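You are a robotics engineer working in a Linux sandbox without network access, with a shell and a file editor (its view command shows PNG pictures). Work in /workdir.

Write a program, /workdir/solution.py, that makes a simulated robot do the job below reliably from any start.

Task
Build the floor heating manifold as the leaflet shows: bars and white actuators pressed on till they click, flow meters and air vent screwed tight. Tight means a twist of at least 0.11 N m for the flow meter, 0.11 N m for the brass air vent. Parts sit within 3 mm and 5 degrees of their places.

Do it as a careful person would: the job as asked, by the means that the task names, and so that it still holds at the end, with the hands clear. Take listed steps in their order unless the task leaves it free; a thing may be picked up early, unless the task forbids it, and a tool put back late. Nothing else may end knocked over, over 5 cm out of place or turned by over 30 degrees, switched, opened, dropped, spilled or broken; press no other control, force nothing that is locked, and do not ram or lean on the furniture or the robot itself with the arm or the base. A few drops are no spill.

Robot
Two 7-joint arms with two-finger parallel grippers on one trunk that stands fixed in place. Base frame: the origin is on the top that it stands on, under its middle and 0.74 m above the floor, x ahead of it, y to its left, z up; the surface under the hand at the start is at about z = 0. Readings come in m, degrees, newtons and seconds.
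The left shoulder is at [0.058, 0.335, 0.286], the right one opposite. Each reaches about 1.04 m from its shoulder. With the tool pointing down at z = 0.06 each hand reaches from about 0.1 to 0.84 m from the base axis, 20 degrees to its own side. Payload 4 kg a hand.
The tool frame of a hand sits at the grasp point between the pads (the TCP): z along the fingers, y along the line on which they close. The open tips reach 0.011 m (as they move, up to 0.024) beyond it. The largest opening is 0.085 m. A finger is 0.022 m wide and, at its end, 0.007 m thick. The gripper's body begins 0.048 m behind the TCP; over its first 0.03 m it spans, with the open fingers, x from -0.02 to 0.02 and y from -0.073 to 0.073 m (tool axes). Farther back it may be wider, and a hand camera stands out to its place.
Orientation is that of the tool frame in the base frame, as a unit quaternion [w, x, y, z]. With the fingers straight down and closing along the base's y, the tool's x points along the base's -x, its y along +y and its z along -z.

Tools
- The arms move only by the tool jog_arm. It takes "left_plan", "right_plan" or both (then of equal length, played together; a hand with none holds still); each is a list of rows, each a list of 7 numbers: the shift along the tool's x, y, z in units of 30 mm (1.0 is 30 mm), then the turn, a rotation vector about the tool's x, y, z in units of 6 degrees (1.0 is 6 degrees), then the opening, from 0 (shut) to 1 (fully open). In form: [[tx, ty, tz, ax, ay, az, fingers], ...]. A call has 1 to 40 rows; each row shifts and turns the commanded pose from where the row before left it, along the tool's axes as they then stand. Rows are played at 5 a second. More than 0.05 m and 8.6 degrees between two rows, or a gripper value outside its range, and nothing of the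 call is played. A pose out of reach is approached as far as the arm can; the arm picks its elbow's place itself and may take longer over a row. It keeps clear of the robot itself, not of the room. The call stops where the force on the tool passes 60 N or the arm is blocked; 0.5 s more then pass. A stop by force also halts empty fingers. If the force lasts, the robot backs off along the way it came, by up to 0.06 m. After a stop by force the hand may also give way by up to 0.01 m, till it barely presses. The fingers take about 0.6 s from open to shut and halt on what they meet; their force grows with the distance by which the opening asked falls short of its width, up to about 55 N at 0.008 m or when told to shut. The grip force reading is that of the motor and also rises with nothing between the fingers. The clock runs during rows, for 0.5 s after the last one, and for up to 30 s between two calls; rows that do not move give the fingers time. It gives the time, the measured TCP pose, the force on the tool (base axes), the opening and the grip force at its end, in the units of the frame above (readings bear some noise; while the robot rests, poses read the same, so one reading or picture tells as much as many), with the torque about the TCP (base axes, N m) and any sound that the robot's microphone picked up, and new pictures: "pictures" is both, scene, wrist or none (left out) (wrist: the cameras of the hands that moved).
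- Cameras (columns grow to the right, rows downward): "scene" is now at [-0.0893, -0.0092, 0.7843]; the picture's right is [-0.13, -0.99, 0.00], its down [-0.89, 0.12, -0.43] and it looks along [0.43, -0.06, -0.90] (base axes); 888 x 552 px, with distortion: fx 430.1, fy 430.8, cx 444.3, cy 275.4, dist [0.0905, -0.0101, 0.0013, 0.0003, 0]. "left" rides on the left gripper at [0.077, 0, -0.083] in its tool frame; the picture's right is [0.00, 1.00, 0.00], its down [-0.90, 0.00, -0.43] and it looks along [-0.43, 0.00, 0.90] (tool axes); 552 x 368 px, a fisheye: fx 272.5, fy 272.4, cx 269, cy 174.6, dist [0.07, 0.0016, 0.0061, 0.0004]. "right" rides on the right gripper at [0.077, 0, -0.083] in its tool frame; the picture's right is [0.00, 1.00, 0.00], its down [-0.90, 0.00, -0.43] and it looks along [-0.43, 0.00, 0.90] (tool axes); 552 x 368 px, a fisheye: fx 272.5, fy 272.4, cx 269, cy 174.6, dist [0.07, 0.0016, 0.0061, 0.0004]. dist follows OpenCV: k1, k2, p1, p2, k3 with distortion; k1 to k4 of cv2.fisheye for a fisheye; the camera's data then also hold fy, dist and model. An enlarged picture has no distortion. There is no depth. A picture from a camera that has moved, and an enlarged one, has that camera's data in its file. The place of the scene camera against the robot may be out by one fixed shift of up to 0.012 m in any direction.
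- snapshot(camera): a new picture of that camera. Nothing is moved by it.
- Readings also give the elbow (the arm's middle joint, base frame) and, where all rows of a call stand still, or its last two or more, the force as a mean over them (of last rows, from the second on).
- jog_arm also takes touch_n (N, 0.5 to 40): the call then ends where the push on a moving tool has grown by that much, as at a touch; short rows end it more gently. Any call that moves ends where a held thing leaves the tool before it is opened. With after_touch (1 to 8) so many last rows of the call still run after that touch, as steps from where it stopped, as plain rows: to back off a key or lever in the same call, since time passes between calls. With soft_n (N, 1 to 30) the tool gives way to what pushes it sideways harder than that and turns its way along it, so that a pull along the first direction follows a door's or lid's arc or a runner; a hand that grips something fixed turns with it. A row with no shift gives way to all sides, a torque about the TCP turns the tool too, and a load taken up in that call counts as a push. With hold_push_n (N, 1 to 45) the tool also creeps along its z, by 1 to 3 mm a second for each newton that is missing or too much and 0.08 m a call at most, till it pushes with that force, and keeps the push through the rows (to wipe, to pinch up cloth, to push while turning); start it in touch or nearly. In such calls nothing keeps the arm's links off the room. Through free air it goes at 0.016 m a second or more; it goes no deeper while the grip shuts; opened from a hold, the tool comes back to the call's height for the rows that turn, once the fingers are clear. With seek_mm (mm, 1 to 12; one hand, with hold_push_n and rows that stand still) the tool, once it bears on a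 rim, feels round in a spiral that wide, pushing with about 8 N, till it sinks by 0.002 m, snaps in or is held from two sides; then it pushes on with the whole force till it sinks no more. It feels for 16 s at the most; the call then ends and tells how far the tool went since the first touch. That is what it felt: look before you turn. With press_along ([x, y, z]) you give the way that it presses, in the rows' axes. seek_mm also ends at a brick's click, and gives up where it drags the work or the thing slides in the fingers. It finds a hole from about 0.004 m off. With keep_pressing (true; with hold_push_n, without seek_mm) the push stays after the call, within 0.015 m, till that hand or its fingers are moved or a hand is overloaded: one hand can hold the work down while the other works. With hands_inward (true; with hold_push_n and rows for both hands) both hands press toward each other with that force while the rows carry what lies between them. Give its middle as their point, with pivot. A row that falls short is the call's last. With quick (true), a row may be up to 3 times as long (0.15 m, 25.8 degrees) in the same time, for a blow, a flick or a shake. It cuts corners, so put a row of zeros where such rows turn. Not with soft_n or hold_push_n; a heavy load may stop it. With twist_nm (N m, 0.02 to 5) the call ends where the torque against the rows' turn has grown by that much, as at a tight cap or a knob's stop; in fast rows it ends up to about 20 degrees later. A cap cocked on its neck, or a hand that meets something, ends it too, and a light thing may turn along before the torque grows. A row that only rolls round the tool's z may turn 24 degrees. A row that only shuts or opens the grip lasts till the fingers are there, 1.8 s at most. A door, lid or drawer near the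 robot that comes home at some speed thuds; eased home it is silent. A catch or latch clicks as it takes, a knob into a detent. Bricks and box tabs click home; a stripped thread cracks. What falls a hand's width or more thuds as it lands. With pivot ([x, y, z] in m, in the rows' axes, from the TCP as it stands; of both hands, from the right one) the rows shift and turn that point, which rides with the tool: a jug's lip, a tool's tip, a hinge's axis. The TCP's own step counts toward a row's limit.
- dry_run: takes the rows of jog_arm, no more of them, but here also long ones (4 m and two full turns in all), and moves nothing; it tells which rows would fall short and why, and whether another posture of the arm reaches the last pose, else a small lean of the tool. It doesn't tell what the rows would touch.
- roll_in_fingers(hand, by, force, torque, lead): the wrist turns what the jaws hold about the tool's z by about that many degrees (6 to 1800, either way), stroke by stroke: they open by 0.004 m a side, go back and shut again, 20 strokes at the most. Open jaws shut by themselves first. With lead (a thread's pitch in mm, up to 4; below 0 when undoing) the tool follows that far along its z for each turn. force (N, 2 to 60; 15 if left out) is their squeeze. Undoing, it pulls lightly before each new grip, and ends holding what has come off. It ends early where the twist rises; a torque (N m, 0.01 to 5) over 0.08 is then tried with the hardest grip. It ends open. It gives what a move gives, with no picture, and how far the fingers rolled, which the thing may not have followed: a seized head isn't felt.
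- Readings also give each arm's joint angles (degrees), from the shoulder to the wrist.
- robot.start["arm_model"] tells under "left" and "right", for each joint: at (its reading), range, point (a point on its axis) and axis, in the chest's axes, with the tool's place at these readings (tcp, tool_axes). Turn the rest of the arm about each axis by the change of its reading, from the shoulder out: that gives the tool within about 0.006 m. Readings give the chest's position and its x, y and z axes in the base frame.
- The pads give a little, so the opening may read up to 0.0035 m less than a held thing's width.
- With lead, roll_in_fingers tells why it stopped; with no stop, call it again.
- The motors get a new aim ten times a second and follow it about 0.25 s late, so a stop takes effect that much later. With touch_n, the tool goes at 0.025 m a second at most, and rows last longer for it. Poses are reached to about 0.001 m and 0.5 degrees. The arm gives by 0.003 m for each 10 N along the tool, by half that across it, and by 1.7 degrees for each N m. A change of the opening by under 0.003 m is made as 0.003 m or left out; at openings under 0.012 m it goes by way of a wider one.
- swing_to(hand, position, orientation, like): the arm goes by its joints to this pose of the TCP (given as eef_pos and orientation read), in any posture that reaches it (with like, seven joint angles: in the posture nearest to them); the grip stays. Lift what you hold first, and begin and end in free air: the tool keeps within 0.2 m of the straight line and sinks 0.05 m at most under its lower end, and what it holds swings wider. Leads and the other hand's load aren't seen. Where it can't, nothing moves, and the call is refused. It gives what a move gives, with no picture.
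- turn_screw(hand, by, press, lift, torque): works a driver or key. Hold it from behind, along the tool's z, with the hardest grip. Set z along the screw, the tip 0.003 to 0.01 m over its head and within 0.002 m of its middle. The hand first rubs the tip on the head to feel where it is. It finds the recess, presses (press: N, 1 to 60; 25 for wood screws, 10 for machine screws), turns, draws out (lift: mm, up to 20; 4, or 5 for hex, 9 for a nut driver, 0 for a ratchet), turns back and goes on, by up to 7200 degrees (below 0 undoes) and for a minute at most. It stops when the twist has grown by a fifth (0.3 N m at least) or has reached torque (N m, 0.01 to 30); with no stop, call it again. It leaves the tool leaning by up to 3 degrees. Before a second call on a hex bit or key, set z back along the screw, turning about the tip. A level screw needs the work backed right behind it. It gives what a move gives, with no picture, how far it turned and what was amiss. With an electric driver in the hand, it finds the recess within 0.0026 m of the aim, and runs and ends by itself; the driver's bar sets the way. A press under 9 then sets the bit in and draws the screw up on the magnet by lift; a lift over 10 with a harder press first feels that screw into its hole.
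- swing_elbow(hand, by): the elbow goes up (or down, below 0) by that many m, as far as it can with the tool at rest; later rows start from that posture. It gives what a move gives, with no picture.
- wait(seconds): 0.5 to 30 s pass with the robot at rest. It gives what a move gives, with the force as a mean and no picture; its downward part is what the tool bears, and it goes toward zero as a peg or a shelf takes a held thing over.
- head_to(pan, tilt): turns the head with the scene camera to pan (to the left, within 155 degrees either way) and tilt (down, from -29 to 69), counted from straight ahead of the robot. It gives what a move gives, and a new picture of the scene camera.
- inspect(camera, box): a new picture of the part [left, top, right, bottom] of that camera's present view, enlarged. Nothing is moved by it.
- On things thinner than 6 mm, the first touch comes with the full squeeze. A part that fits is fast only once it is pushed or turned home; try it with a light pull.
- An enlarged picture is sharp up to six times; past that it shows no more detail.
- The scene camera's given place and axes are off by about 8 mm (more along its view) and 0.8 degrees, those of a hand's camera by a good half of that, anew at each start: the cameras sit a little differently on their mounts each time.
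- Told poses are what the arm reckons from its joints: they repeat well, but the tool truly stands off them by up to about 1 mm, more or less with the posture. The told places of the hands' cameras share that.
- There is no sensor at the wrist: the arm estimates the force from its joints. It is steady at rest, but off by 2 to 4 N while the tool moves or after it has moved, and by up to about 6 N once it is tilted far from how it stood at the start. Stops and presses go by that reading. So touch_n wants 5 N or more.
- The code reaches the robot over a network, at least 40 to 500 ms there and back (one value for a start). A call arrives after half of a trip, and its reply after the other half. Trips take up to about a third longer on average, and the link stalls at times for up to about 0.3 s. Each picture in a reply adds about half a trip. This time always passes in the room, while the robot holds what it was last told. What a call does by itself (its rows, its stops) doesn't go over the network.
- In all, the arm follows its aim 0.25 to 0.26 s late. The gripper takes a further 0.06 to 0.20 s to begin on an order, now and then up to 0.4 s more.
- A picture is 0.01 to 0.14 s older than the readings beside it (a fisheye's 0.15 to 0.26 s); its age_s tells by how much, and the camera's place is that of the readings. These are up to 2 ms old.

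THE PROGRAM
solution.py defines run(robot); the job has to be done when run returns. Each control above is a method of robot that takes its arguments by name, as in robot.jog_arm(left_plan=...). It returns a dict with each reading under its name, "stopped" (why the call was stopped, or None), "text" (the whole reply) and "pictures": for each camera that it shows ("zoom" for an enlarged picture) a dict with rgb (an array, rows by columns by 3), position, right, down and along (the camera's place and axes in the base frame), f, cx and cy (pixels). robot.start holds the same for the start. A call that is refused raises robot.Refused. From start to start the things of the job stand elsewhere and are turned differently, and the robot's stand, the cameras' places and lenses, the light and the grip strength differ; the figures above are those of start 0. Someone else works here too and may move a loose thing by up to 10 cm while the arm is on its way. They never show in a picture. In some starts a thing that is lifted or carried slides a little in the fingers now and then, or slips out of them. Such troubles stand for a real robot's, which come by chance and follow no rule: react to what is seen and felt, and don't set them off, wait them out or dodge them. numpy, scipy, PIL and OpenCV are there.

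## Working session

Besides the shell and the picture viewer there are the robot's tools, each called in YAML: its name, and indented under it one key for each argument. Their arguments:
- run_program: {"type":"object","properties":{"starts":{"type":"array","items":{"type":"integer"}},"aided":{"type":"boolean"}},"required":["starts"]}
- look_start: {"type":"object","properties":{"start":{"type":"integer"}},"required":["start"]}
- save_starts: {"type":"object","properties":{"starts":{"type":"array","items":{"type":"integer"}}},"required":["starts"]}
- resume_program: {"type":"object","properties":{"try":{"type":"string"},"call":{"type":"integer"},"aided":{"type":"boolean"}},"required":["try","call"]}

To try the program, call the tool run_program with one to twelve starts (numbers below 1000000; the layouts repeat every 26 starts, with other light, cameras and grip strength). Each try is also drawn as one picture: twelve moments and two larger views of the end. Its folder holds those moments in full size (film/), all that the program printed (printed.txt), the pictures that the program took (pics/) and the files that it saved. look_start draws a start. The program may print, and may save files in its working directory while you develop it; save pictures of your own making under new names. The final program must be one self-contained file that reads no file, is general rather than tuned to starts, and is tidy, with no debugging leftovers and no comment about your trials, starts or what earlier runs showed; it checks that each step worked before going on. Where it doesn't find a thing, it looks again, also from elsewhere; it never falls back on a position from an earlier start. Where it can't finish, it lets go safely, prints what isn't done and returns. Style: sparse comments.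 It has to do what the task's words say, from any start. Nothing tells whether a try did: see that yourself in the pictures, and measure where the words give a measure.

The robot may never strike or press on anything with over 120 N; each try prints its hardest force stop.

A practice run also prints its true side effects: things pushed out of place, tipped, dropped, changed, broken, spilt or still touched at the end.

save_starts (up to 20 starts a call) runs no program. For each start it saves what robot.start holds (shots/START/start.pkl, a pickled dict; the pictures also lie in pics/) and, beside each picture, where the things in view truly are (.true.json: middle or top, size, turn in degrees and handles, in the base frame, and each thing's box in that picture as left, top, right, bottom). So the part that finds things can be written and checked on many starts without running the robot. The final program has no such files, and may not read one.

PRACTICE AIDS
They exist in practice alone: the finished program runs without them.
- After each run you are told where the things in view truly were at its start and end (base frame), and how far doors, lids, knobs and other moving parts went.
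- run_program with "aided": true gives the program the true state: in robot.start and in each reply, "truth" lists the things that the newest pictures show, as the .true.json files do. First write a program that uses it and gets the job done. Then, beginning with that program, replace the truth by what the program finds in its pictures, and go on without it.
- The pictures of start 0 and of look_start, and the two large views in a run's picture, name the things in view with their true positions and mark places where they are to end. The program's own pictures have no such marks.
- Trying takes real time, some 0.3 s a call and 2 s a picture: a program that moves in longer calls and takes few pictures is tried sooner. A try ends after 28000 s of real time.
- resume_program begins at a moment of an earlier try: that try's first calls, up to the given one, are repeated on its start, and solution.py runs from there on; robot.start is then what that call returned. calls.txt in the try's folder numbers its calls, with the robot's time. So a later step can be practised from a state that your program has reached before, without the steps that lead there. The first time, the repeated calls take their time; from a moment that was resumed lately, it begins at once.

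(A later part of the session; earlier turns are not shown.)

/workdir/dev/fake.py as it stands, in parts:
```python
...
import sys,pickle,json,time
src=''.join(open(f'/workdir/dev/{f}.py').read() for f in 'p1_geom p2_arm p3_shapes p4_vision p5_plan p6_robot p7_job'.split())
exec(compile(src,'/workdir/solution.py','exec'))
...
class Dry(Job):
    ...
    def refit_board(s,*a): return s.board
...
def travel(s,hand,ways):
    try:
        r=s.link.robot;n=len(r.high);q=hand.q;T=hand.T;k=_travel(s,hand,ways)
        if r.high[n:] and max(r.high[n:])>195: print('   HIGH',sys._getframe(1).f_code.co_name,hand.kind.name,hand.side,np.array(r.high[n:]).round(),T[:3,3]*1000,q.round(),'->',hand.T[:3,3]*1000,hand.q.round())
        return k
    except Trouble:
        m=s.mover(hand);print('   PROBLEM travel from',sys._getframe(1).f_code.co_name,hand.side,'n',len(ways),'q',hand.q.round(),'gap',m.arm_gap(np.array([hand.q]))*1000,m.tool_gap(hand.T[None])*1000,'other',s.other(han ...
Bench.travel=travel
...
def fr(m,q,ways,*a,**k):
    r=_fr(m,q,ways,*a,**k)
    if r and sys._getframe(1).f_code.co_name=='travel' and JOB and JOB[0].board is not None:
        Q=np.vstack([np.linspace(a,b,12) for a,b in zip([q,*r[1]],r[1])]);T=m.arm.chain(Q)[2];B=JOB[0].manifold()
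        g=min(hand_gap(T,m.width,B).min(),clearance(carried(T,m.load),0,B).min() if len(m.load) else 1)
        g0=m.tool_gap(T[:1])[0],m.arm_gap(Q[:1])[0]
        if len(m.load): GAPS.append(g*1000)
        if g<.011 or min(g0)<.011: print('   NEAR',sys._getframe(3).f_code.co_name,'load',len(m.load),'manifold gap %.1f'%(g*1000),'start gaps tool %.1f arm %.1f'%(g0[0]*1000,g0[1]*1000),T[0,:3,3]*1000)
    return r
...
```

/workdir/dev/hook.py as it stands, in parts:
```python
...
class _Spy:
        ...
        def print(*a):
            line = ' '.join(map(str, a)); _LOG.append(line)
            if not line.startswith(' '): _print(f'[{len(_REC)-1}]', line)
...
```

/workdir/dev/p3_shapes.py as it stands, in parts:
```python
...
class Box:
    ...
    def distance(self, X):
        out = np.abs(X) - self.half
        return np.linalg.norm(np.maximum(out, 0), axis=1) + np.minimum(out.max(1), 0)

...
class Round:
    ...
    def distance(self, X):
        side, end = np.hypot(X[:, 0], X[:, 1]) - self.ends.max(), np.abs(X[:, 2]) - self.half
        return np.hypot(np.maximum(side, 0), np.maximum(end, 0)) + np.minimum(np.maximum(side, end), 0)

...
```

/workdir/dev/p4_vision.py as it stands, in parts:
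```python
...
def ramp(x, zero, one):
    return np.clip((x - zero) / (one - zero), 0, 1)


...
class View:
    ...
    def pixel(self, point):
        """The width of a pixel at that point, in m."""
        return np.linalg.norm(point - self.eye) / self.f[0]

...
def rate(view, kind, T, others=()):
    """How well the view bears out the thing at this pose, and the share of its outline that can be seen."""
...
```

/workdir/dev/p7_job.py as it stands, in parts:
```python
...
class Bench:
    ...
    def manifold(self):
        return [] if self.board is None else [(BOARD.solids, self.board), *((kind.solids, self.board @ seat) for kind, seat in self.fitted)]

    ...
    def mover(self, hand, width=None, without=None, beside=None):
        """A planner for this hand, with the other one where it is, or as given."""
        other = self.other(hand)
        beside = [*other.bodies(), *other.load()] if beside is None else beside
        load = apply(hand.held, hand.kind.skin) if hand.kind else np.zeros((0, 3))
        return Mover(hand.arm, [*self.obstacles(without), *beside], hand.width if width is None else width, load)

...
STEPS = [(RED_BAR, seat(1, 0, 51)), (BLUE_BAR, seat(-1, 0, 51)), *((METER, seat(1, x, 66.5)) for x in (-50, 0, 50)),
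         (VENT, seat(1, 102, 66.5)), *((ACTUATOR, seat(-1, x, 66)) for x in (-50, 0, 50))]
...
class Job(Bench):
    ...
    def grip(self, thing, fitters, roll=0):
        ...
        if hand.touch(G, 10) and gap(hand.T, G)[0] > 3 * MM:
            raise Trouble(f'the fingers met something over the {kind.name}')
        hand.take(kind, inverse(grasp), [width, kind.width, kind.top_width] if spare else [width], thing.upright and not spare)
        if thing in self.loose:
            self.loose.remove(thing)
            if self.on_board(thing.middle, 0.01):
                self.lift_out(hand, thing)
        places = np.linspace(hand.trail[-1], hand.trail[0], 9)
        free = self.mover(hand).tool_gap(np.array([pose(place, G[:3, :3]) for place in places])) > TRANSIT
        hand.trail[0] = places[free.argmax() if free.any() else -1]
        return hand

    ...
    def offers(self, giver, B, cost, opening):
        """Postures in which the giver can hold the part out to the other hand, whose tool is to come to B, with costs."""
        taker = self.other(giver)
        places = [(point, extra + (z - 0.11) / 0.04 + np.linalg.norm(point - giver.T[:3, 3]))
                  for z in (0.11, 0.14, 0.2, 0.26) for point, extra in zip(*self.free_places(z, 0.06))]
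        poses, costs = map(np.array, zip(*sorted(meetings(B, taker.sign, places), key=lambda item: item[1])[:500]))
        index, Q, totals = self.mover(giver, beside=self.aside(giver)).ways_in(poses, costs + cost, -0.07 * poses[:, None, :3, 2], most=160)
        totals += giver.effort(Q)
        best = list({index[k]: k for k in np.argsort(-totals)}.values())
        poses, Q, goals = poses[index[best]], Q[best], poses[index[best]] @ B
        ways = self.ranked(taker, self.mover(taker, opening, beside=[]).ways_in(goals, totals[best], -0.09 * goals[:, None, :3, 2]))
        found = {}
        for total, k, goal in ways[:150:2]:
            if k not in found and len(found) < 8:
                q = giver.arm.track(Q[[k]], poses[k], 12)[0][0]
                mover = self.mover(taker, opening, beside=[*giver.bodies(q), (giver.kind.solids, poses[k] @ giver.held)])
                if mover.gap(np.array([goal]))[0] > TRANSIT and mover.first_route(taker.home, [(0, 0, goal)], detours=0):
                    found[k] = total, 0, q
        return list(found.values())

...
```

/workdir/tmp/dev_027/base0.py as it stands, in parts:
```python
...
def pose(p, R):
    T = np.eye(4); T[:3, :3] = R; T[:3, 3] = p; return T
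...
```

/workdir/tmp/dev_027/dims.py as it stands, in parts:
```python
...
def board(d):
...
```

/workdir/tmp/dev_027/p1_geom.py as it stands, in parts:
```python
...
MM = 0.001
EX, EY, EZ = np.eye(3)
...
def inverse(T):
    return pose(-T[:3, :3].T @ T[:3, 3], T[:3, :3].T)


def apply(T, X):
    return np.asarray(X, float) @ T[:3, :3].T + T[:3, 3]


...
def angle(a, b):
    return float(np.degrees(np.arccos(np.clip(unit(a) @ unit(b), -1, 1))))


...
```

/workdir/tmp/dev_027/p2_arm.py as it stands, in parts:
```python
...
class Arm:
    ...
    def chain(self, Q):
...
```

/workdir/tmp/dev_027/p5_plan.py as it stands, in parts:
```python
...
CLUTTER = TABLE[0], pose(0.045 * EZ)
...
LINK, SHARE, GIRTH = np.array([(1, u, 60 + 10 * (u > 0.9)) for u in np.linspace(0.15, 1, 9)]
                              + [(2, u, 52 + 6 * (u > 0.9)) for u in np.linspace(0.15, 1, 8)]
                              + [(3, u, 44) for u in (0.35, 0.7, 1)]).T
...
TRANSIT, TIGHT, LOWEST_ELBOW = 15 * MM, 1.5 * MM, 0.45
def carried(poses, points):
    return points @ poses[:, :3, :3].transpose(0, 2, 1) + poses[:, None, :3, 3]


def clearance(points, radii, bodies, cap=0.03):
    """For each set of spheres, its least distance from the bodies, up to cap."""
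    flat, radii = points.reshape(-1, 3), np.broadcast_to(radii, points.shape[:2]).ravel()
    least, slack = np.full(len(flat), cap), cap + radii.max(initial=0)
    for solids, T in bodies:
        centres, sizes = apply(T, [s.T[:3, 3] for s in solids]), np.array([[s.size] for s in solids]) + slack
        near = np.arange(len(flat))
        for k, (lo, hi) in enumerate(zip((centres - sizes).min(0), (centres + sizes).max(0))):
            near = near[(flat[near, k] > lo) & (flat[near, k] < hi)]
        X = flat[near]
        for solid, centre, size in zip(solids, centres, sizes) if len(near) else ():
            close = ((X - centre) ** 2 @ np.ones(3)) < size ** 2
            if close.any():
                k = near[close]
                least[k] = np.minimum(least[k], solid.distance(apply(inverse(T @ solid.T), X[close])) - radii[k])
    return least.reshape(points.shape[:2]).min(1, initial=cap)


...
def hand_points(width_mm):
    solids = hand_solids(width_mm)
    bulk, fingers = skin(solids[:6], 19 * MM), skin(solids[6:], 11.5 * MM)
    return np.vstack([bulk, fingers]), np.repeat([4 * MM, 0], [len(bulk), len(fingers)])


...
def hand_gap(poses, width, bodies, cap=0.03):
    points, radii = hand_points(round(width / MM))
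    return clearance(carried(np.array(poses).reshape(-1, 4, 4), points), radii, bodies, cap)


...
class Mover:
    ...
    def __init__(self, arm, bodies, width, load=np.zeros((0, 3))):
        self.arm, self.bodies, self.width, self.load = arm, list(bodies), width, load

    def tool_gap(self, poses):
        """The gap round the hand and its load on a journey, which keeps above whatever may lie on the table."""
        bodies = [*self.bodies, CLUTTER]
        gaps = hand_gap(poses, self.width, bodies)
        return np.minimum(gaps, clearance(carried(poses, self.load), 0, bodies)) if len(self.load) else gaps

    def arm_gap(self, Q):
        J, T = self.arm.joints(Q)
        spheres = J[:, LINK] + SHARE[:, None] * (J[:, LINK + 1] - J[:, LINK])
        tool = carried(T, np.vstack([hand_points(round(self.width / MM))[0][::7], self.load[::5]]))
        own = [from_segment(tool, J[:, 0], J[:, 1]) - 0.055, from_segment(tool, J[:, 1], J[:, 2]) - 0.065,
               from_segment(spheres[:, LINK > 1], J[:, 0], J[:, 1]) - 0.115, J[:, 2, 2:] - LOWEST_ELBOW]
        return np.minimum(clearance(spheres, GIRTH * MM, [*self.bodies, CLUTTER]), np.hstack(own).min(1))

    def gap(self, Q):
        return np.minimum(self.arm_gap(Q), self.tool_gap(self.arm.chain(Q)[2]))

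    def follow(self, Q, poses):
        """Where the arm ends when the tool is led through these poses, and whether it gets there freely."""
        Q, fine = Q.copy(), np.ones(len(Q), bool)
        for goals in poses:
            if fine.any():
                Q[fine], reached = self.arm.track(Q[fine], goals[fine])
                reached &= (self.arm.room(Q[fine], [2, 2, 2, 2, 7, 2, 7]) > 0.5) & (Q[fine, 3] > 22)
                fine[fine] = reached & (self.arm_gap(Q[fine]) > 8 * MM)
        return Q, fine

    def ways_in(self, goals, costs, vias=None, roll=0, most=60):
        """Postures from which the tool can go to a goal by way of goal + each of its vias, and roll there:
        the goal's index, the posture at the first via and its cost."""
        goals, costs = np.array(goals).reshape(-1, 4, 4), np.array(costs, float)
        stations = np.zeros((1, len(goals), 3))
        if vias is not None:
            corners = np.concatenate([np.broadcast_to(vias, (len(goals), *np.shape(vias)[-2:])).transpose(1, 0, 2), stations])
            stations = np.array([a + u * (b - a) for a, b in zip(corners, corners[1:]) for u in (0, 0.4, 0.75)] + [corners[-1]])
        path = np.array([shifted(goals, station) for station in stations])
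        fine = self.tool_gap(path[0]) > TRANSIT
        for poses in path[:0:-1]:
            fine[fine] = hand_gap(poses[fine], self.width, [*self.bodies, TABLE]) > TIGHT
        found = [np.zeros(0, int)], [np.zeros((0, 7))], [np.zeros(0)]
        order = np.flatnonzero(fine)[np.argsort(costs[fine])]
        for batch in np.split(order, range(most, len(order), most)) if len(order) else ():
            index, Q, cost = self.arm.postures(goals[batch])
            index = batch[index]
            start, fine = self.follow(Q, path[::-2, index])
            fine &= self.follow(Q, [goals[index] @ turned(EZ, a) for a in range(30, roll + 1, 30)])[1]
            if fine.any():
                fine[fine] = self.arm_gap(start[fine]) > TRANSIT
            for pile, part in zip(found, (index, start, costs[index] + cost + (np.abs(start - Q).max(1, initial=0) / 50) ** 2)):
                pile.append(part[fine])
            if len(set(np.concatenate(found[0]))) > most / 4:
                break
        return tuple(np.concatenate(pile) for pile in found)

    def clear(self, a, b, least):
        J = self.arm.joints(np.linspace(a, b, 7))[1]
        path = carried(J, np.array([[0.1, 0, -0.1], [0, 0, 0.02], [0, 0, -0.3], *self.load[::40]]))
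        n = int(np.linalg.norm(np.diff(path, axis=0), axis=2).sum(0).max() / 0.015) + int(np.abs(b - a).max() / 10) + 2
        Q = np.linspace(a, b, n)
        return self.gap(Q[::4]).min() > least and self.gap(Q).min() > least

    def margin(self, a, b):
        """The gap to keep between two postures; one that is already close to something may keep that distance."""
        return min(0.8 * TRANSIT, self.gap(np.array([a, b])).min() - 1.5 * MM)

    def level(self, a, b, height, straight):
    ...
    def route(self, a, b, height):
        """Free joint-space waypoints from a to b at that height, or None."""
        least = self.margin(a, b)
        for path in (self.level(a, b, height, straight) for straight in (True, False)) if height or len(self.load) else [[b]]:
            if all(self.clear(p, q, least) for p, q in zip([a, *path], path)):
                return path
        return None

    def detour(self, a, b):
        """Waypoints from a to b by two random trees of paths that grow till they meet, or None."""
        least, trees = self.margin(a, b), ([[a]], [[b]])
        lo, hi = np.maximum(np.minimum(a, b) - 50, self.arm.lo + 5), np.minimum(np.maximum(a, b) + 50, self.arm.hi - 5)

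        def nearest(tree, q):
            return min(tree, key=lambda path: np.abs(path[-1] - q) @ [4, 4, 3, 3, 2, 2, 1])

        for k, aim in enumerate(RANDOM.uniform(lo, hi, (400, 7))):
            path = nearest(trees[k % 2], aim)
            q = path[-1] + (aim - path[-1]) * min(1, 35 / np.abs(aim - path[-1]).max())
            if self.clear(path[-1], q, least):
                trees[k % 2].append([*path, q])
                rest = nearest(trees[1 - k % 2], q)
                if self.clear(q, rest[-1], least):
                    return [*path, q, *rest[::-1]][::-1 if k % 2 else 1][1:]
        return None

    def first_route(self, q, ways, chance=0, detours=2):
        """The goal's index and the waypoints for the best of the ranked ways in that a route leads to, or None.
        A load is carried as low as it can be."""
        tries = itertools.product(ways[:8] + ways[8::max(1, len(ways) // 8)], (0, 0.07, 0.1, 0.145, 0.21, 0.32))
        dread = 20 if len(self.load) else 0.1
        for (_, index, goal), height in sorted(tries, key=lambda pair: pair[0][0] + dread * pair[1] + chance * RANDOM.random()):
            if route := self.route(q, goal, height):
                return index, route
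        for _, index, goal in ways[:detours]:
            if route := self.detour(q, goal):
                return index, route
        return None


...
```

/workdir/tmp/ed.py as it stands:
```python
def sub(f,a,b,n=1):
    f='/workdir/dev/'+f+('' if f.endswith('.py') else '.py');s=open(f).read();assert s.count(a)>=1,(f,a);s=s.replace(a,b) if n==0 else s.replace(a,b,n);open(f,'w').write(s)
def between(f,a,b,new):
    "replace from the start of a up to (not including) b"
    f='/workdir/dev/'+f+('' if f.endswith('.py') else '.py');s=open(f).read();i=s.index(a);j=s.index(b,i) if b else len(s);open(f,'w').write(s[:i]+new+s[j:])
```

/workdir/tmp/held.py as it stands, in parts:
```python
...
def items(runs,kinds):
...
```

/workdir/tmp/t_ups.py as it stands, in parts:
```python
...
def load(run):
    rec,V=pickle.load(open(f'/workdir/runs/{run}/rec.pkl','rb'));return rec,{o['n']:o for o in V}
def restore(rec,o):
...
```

```bash
cd /workdir; export OPENBLAS_NUM_THREADS=1; python3 -c "import numpy; print(numpy.__version__)"; grep -n "arm_gap\|tool_gap\|\.gap(\|hand_gap\|len(self.fitted)\|len(job.fitted)" dev/p[5-7]*.py | cut -c1-150; python3 - <<'E'
import sys; sys.path.insert(0,'tmp')
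from ed import sub, between
sub('p5_plan', '''def clearance(points, radii, bodies, cap=0.03):
    """For each set of spheres, its least distance from the bodies, up to cap."""
''', '''def clearances(points, radii, bodies, cap=0.03):
    """For each body and each set of spheres, the least distance between them, up to cap."""
''')
sub('p5_plan', '''    least, slack = np.full(len(flat), cap), cap + radii.max(initial=0)
    for solids, T in bodies:
''', '''    least, slack = np.full((len(bodies), len(points)), cap), cap + radii.max(initial=0)
    for row, (solids, T) in zip(least, bodies):
''')
sub('p5_plan', '''                least[k] = np.minimum(least[k], solid.distance(apply(inverse(T @ solid.T), X[close])) - radii[k])
    return least.reshape(points.shape[:2]).min(1, initial=cap)
''', '''                np.minimum.at(row, k // points.shape[1], solid.distance(apply(inverse(T @ solid.T), X[close])) - radii[k])
    return least


def clearance(points, radii, bodies, cap=0.03):
    return clearances(points, radii, bodies, cap).min(0, initial=cap)
''')
sub('p5_plan', '''        self.arm, self.bodies, self.width, self.load = arm, list(bodies), width, load

    def tool_gap(self, poses):
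        """The gap round the hand and its load on a journey, which keeps above whatever may lie on the table."""
        bodies = [*self.bodies, CLUTTER]
        gaps = hand_gap(poses, self.width, bodies)
        return np.minimum(gaps, clearance(carried(poses, self.load), 0, bodies)) if len(self.load) else gaps

    def arm_gap(self, Q):
''', '''        self.arm, self.bodies, self.width, self.load = arm, list(bodies), width, load

    def tool_gaps(self, poses):
        """The gaps round the hand and its load, which may sit askew, on a journey above whatever may lie on the table."""
        shapes = [hand_points(round(self.width / MM)), (self.load, 8 * MM)]
        return np.vstack([clearances(carried(poses, points), radii, [*self.bodies, CLUTTER]) for points, radii in shapes if len(points)])

    def arm_gaps(self, Q):
''')
sub('p5_plan', '''        return np.minimum(clearance(spheres, GIRTH * MM, [*self.bodies, CLUTTER]), np.hstack(own).min(1))

    def gap(self, Q):
        return np.minimum(self.arm_gap(Q), self.tool_gap(self.arm.chain(Q)[2]))
''', '''        return np.vstack([clearances(spheres, GIRTH * MM, [*self.bodies, CLUTTER]), *(gaps.min(1) for gaps in own)])

    def gaps(self, Q):
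        """A row for each obstacle to the arm, the hand or the load, and a column for each posture."""
        return np.vstack([self.arm_gaps(Q), self.tool_gaps(self.arm.chain(Q)[2])])
''')
sub('p5_plan', 'self.arm_gap(Q[fine]) > 8', 'self.arm_gaps(Q[fine]).min(0) > 8')
sub('p5_plan', 'self.tool_gap(path[0]) > TRANSIT', 'self.tool_gaps(path[0]).min(0) > TRANSIT')
sub('p5_plan', 'self.arm_gap(start[fine]) > TRANSIT', 'self.arm_gaps(start[fine]).min(0) > TRANSIT')
sub('p5_plan', '''        return self.gap(Q[::4]).min() > least and self.gap(Q).min() > least

    def margin(self, a, b):
        """The gap to keep between two postures; one that is already close to something may keep that distance."""
        return min(0.8 * TRANSIT, self.gap(np.array([a, b])).min() - 1.5 * MM)
''', '''        return (self.gaps(Q[::4]) > least).all() and (self.gaps(Q) > least).all()

    def margins(self, a, b):
        """The gaps to keep between two postures; one that is already close to an obstacle may stay that close to this one."""
        return np.minimum(0.8 * TRANSIT, self.gaps(np.array([a, b])).min(1, keepdims=True) - 1.5 * MM)
''')
sub('p5_plan', "least = self.margin(a, b)", "least = self.margins(a, b)")
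sub('p5_plan', "least, trees = self.margin(a, b)", "least, trees = self.margins(a, b)")
sub('p5_plan', "(0, 0.07, 0.1, 0.145, 0.21, 0.32)", "(0, 0.07, 0.105, 0.15, 0.21, 0.32)")
sub('p7_job', "self.mover(hand).tool_gap(np.array([pose(place, G[:3, :3]) for place in places])) > TRANSIT", "self.mover(hand).tool_gaps(np.array([pose(place, G[:3, :3]) for place in places])).min(0) > TRANSIT")
sub('p7_job', "mover.gap(np.array([goal]))[0] > TRANSIT", "mover.gaps(np.array([goal])).min() > TRANSIT")
for f in ('fake','hook'):
    s=open(f'dev/{f}.py').read()
    s=s.replace("m.arm_gap(np.array([hand.q]))","m.arm_gaps(np.array([hand.q])).min(0)").replace("m.tool_gap(hand.T[None])","m.tool_gaps(hand.T[None]).min(0)").replace("m.tool_gap(T[:1])[0],m.arm_gap(Q[:1])[0]","m.tool_gaps(T[:1]).min(),m.arm_gaps(Q[:1]).min()").replace("if g<.011 or min(g0)<.011:","if g<(.016 if len(m.load) else .011):")
    open(f'dev/{f}.py','w').write(s)
E
grep -n "hand_gap" dev/p[5-7]*.py | cut -c1-140
(timeout 500 python3 dev/fake.py 22 19 4 2>&1 | grep -hv takes > tmp/f1.txt) & (timeout 500 python3 dev/fake.py 3 10 20 2>&1 | grep -hv takes > tmp/f2.txt); wait; cat tmp/f1.txt tmp/f2.txt | cut -c1-170
```

```text
2.3.5
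dev/p5_plan.py:64:def hand_gap(poses, width, bodies, cap=0.03):
dev/p5_plan.py:81:    def tool_gap(self, poses):
dev/p5_plan.py:84:        gaps = hand_gap(poses, self.width, bodies)
dev/p5_plan.py:87:    def arm_gap(self, Q):
dev/p5_plan.py:96:        return np.minimum(self.arm_gap(Q), self.tool_gap(self.arm.chain(Q)[2]))
dev/p5_plan.py:105:                fine[fine] = reached & (self.arm_gap(Q[fine]) > 8 * MM)
dev/p5_plan.py:117:        fine = self.tool_gap(path[0]) > TRANSIT
dev/p5_plan.py:119:            fine[fine] = hand_gap(poses[fine], self.width, [*self.bodies, TABLE]) > TIGHT
dev/p5_plan.py:128:                fine[fine] = self.arm_gap(start[fine]) > TRANSIT
dev/p5_plan.py:140:        return self.gap(Q[::4]).min() > least and self.gap(Q).min() > least
dev/p5_plan.py:144:        return min(0.8 * TRANSIT, self.gap(np.array([a, b])).min() - 1.5 * MM)
dev/p5_plan.py:246:    keep = (poses[:, 2, 2] < -0.55) & (hand_gap(poses, width, [TABLE]) > 2.2 * MM)
dev/p5_plan.py:249:        keep &= hand_gap(poses, width + 4 * MM, [(kind.solids, T)]) > 1.2 * MM
dev/p5_plan.py:251:    shut = hand_gap(poses, width, bodies, 7 * MM)
dev/p5_plan.py:255:        gaps = np.minimum(hand_gap(poses, opening, bodies, 7 * MM), shut)
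dev/p5_plan.py:307:    gaps = np.minimum(*(hand_gap(shifted(starts, -back * starts[:, :3, 2]), 0, [(kind.solids, T)]) for back in (0, 0.03)))
dev/p5_plan.py:320:        room = min(hand_gap(coming, kind.top_width + 16 * MM, [giver]).min(), hand_gap(B, kind.top_width, [giver])[0],
dev/p5_plan.py:321:                   hand_gap(leaving, kind.top_width, [hand_body(np.eye(4), kind.width + 14 * MM)]).min())
dev/p7_job.py:451:        free = self.mover(hand).tool_gap(np.array([pose(place, G[:3, :3]) for place in places])) > TRANSIT
dev/p7_job.py:493:                if mover.gap(np.array([goal]))[0] > TRANSIT and mover.first_route(taker.home, [(0, 0, goal)], detours=0):
dev/p7_job.py:727:        kind, seat = STEPS[len(self.fitted)]
dev/p7_job.py:777:    left = [kind.name for kind, _ in STEPS[len(job.fitted):]]
dev/p5_plan.py:68:def hand_gap(poses, width, bodies, cap=0.03):
dev/p5_plan.py:123:            fine[fine] = hand_gap(poses[fine], self.width, [*self.bodies, TABLE]) > TIGHT
dev/p5_plan.py:250:    keep = (poses[:, 2, 2] < -0.55) & (hand_gap(poses, width, [TABLE]) > 2.2 * MM)
dev/p5_plan.py:253:        keep &= hand_gap(poses, width + 4 * MM, [(kind.solids, T)]) > 1.2 * MM
dev/p5_plan.py:255:    shut = hand_gap(poses, width, bodies, 7 * MM)
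dev/p5_plan.py:259:        gaps = np.minimum(hand_gap(poses, opening, bodies, 7 * MM), shut)
dev/p5_plan.py:311:    gaps = np.minimum(*(hand_gap(shifted(starts, -back * starts[:, :3, 2]), 0, [(kind.solids, T)]) for back in (0, 0.03))
dev/p5_plan.py:324:        room = min(hand_gap(coming, kind.top_width + 16 * MM, [giver]).min(), hand_gap(B, kind.top_width, [giver])[0],
dev/p5_plan.py:325:                   hand_gap(leaving, kind.top_width, [hand_body(np.eye(4), kind.width + 14 * MM)]).min())
layout 22 edge 0.41
   NEAR set_on load 172 manifold gap 12.2 start gaps tool 18.4 arm 30.0 [358.1 -49.8 117.9]
  calls 462 swing s 268 time 110 carry n 112 [ 95. 125. 180. 186.] least gaps [12.2 16.6 20.7]
layout 19 edge 0.43
  calls 446 swing s 283 time 107 carry n 103 [ 92. 131. 181. 188.] least gaps [20.1 20.8 21. ]
layout 4 edge 0.66
   NEAR set_on load 172 manifold gap 10.7 start gaps tool 10.7 arm 30.0 [280.  225.  118.2]
   NEAR hand_over load 317 manifold gap 14.1 start gaps tool 17.0 arm 30.0 [143.4 148.3  98.6]
  calls 445 swing s 286 time 96 carry n 95 [ 94. 123. 178. 186.] least gaps [10.7 14.1 20.6]
layout 3 edge 0.45
   HIGH set_on flow meter left [204. 204. 181. 181. 179.] [360.4 116.8 112.1] [ -6.  54.  -0. 111. -54.  76. -14.] -> [ 341.3 -225.1  189.5] [ 69.  49.  15.  54. -12.  79
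  calls 499 swing s 305 time 110 carry n 134 [ 93. 129. 180. 204.] least gaps [20.1 20.8 21.3]
layout 10 edge 0.45
   HIGH hand_over blue bar right [167. 184. 200. 208. 208. 196. 198. 186.] [ 422.8 -540.7   98.8] [-25.  34.  -2. 104.  13.  48. -38.] -> [340. 171. 110.] [ 69.  47.  17.
   HIGH hand_over actuator left [171. 256. 340. 337. 347. 348. 352. 356. 359. 280. 197. 117.] [ 221.  -353.6   98.4] [ 79.  54.  -0.  61.   8.  51. -26.] -> [280.  71. 11
    missing actuator
  calls 418 swing s 293 time 100 carry n 101 [ 93. 135. 208. 359.] least gaps [21.6 22.  23.1]
layout 20 edge 0.67
   NEAR hand_over load 172 manifold gap 3.7 start gaps tool 16.7 arm 30.0 [ 64.1 180.3  97.8]
   NEAR hand_over load 317 manifold gap 15.2 start gaps tool 17.0 arm 30.0 [377.2  30.4  98.6]
  calls 427 swing s 272 time 90 carry n 89 [ 94. 124. 179. 186.] least gaps [ 3.7 15.2 22.6]
```

```bash
cd /workdir; export OPENBLAS_NUM_THREADS=1; python3 - <<'E'
import sys; sys.path.insert(0,'tmp')
from ed import sub, between
sub('p7_job', '''key=lambda item: item[1])[:500]))
''', '''key=lambda item: item[1])[:500]))
        costs += sum(4 * ramp(hand_gap(each, opening, self.manifold()), 20 * MM, 0) for each in (poses, poses @ B))
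''')
E
cat > tmp/t_stock.py <<'E'
exec(open('/workdir/tmp/t_ups.py').read().split("\nif __name__")[0])
R=[]
for f in sorted(glob.glob('/workdir/runs/0[34][023]_*/rec.pkl'))[int(sys.argv[1])::2]:
    run_=f.split('/')[-2]
    if run_[:3] not in ('030','032','043'): continue
    rec,V=load(run_);last=-1
    for n,o in V.items():
        if o['fitted']<2 or o['by'] in('check_held','approach','hand_over','on_seat'): continue
        if o['side'] and np.linalg.norm((o['T'][:3,3]+o['T'][:3,2]*o['T'][2,3]/-o['T'][2,2]-o['board'][:3,3])[:2])>.2: continue
        j,v=restore(rec,o);v.T=j.board@inverse(j.refit_board(v))@v.T
        for k,(kind,seat_) in enumerate(STEPS):
            others=[j.manifold()[0],*(b for i,b in enumerate(j.manifold()[1:]) if i!=k)]
            s,sh=rate(v,kind,j.board@seat_,others)
            if sh>.35: R.append((kind.name,k<o['fitted'],o['side'] is None,s,sh,v.pixel(j.board[:3,3])*1000,angle(v.eye-(j.board@seat_)[:3,3],EZ),run_,n))
    del rec,V
pickle.dump(R,open(f'/workdir/tmp/stock{sys.argv[1]}.pkl','wb'))
E
(timeout 560 python3 tmp/t_stock.py 0) & (timeout 560 python3 tmp/t_stock.py 1); wait; python3 - <<'E'
import pickle,numpy as np
np.set_printoptions(suppress=True,precision=2,linewidth=200)
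R=sum((pickle.load(open(f'/workdir/tmp/stock{i}.pkl','rb')) for i in (0,1)),[])
for name in ('red bar','blue bar','flow meter','air vent','actuator'):
  for scene in (False,True):
    for pres in (True,False):
        s=[r[3] for r in R if r[:3]==(name,pres,scene)]
        if s: print(f'{name:11}','scene' if scene else 'hand ','present' if pres else 'absent ',len(s),np.percentile(s,[0,2,10,50,90,98,100]))
E
```

```text
  [-1] 1228s cpu 0.2 refit_board [-0.4  0.4  0.6]
  [-1] 1337s cpu 0.3 refit_board [-0.  -0.8 -0.2]
  [-1] 1372s cpu 0.2 refit_board [-0.4 -0.7 -0.3]
  [-1] 725s cpu 0.2 refit_board [-0.3 -0.6 -0.3]
  [-1] 1275s cpu 0.3 refit_board [-0.5 -0.4  0.1]
  [-1] 1297s cpu 0.3 refit_board [-0.2  0.4  0.3]
  [-1] 1392s cpu 0.3 refit_board [ 0.1 -0.8  0.2]
  [-1] 1397s cpu 0.3 refit_board [-0.   0.8 -0.1]
  [-1] 397s cpu 0.2 refit_board [ 0.2 -0.3 -0.1]
  [-1] 984s cpu 0.2 refit_board [-0.3 -1.5 -0.1]
  [-1] 1057s cpu 0.2 refit_board [-0.2 -0.2 -0.2]
  [-1] 1060s cpu 0.2 refit_board [ 0.4 -0.5  0.7]
  [-1] 1248s cpu 0.3 refit_board [-1.   1.6  0.6]
  [-1] 1325s cpu 0.3 refit_board [0.  1.7 0.1]
  [-1] 372s cpu 0.2 refit_board [ 0.  -1.  -0.2]
  [-1] 769s cpu 0.2 refit_board [ 0.1  0.6 -0.8]
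  [-1] 1214s cpu 0.2 refit_board [ 0.  -0.3 -0.3]
  [-1] 1248s cpu 0.2 refit_board [ 0.1 -0.8 -0.6]
  [-1] 847s cpu 0.2 refit_board [ 1.4 -0.4 -0.2]
  [-1] 1240s cpu 0.3 refit_board [1.2 0.3 0.6]
  [-1] 1339s cpu 0.1 refit_board [0. 0. 0.]
  [-1] 862s cpu 0.2 refit_board [ 0.3  0.5 -0.2]
  [-1] 1050s cpu 0.2 refit_board [-1.1  0.9 -1.3]
  [-1] 1228s cpu 0.3 refit_board [-0.1 -0.2 -0.3]
  [-1] 1635s cpu 0.3 refit_board [-0.9 -0.7 -0.3]
  [-1] 1680s cpu 0.3 refit_board [-0.1  0.3 -0.6]
  [-1] 1469s cpu 0.3 refit_board [-0.6 -0.3  0.1]
  [-1] 1473s cpu 0.3 refit_board [-0.6 -0.1 -0. ]
  [-1] 697s cpu 0.2 refit_board [-0.6  0.2 -0.8]
  [-1] 1234s cpu 0.3 refit_board [ 1.7 -0.4  0.4]
  [-1] 1293s cpu 0.3 refit_board [ 0.  -0.9  0.2]
  [-1] 1297s cpu 0.3 refit_board [ 0.7 -0.5  1.1]
  [-1] 1447s cpu 0.3 refit_board [-0.1 -0.4 -0.2]
  [-1] 1503s cpu 0.3 refit_board [0.1 0.2 0.1]
  [-1] 915s cpu 0.2 refit_board [ 1.4  0.8 -0.2]
  [-1] 955s cpu 0.1 refit_board [0. 0. 0.]
  [-1] 1229s cpu 0.2 refit_board [0.2 0.7 0.5]
  [-1] 1278s cpu 0.2 refit_board [ 0.5 -0.6 -0.2]
  [-1] 1454s cpu 0.3 refit_board [-0.3  0.3  0.5]
  [-1] 1584s cpu 0.3 refit_board [-0.9  1.4 -1.1]
  [-1] 1743s cpu 0.3 refit_board [-0.5 -0.6 -0.1]
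  [-1] 1748s cpu 0.3 refit_board [ 0.4  0.5 -0. ]
  [-1] 572s cpu 0.2 refit_board [ 1.1 -1.6  0.7]
  [-1] 1410s cpu 0.3 refit_board [-0.8  2.  -0.4]
  [-1] 1592s cpu 0.3 refit_board [ 0.7 -0.9 -0.2]
  [-1] 1598s cpu 0.3 refit_board [-0.2  0.8  0.1]
  [-1] 912s cpu 0.2 refit_board [-0.2 -0.  -0.8]
  [-1] 1234s cpu 0.3 refit_board [-1.1  0.4 -0.8]
  [-1] 533s cpu 0.2 refit_board [ 0.9  0.1 -0.3]
  [-1] 914s cpu 0.2 refit_board [-0.1 -0.5  0.1]
  [-1] 1301s cpu 0.3 refit_board [ 0.1  0.1 -0.2]
  [-1] 1491s cpu 0.3 refit_board [-0.9 -0.6 -0.3]
  [-1] 1531s cpu 0.3 refit_board [-0.3 -0.1 -0.5]
  [-1] 1000s cpu 0.2 refit_board [ 0.6 -0.4 -1.4]
  [-1] 1015s cpu 0.2 refit_board [ 1.8  0.9 -0.6]
  [-1] 1201s cpu 0.1 refit_board [0. 0. 0.]
  [-1] 1250s cpu 0.2 refit_board [-0.3  0.5  0.1]
  [-1] 1324s cpu 0.3 refit_board [ 1.1 -1.4  0.2]
  [-1] 1766s cpu 0.3 refit_board [-0.6 -0.5 -0.1]
  [-1] 1771s cpu 0.3 refit_board [ 0.   0.1 -0.2]
  [-1] 366s cpu 0.2 refit_board [ 2.  -0.8  1. ]
  [-1] 724s cpu 0.2 refit_board [-0.5 -0.4 -0.2]
  [-1] 732s cpu 0.2 refit_board [ 3.1  1.3 -0.1]
  [-1] 906s cpu 0.2 refit_board [ 0.  -0.1 -0.6]
  [-1] 1168s cpu 0.2 refit_board [ 1.3  2.3 -0.3]
  [-1] 1243s cpu 0.3 refit_board [-0.4 -0.6  0.6]
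  [-1] 1547s cpu 0.3 refit_board [-0.3  0.8  0. ]
  [-1] 826s cpu 0.2 refit_board [-0.5  0.1 -0.7]
  [-1] 1286s cpu 0.2 refit_board [-0.4  1.4  0.1]
  [-1] 1524s cpu 0.3 refit_board [-1.1 -0.7  0.2]
  [-1] 1156s cpu 0.3 refit_board [-1.4  1.7  0.3]
  [-1] 1159s cpu 0.3 refit_board [-1.2  1.7 -0.3]
  [-1] 1377s cpu 0.3 refit_board [-0.5  0.5  0.1]
  [-1] 1476s cpu 0.3 refit_board [-0.3 -0.5 -0.3]
red bar     hand  present 14 [0.6  0.62 0.68 0.72 0.8  0.83 0.84]
red bar     scene present 12 [0.63 0.64 0.67 0.71 0.74 0.77 0.77]
blue bar    hand  present 14 [0.67 0.67 0.68 0.72 0.78 0.85 0.86]
blue bar    scene present 12 [0.62 0.63 0.67 0.68 0.74 0.75 0.76]
flow meter  hand  present 38 [0.47 0.48 0.52 0.6  0.67 0.7  0.71]
flow meter  hand  absent  2 [0.06 0.06 0.06 0.07 0.07 0.07 0.07]
flow meter  scene present 34 [0.45 0.45 0.46 0.5  0.53 0.54 0.54]
flow meter  scene absent  2 [0.08 0.08 0.08 0.08 0.09 0.09 0.09]
air vent    hand  present 12 [0.63 0.63 0.64 0.66 0.69 0.71 0.71]
air vent    hand  absent  1 [0.07 0.07 0.07 0.07 0.07 0.07 0.07]
air vent    scene present 10 [0.61 0.61 0.62 0.67 0.71 0.72 0.73]
air vent    scene absent  2 [0.09 0.09 0.1  0.11 0.12 0.12 0.12]
actuator    hand  present 18 [0.42 0.44 0.48 0.72 0.8  0.82 0.82]
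actuator    hand  absent  23 [0.04 0.04 0.05 0.14 0.18 0.22 0.22]
actuator    scene present 18 [0.62 0.62 0.63 0.75 0.77 0.77 0.78]
actuator    scene absent  18 [0.03 0.03 0.03 0.06 0.08 0.09 0.09]
```

```bash
cd /workdir; wc -l dev/*.py; cat dev/build.sh
```

```text
    79 dev/base0.py
    97 dev/dims.py
    19 dev/dims2.py
    35 dev/dims3.py
    37 dev/dims4.py
    44 dev/exp1.py
    48 dev/exp2.py
    14 dev/exp3.py
    24 dev/exp4.py
    87 dev/explore.py
   104 dev/fake.py
   107 dev/hook.py
    16 dev/kin_check.py
    22 dev/lib.py
    12 dev/mklay.py
    89 dev/old_shapes.py
    72 dev/p1_geom.py
    94 dev/p2_arm.py
   237 dev/p3_shapes.py
   326 dev/p4_vision.py
   364 dev/p5_plan.py
   187 dev/p6_robot.py
   781 dev/p7_job.py
    35 dev/replay.py
    28 dev/stress.py
    13 dev/stress2.py
    32 dev/stress3.py
     9 dev/t1.py
    18 dev/t2.py
    22 dev/t3.py
    31 dev/t4.py
    21 dev/tri.py
  3104 total
#!/bin/bash
cd /workdir/dev; cat p1_geom.py p2_arm.py p3_shapes.py p4_vision.py p5_plan.py p6_robot.py p7_job.py > ../solution.py
[ "$1" = final ] || cat hook.py >> ../solution.py
python3 -m py_compile ../solution.py && wc -l ../solution.py
```

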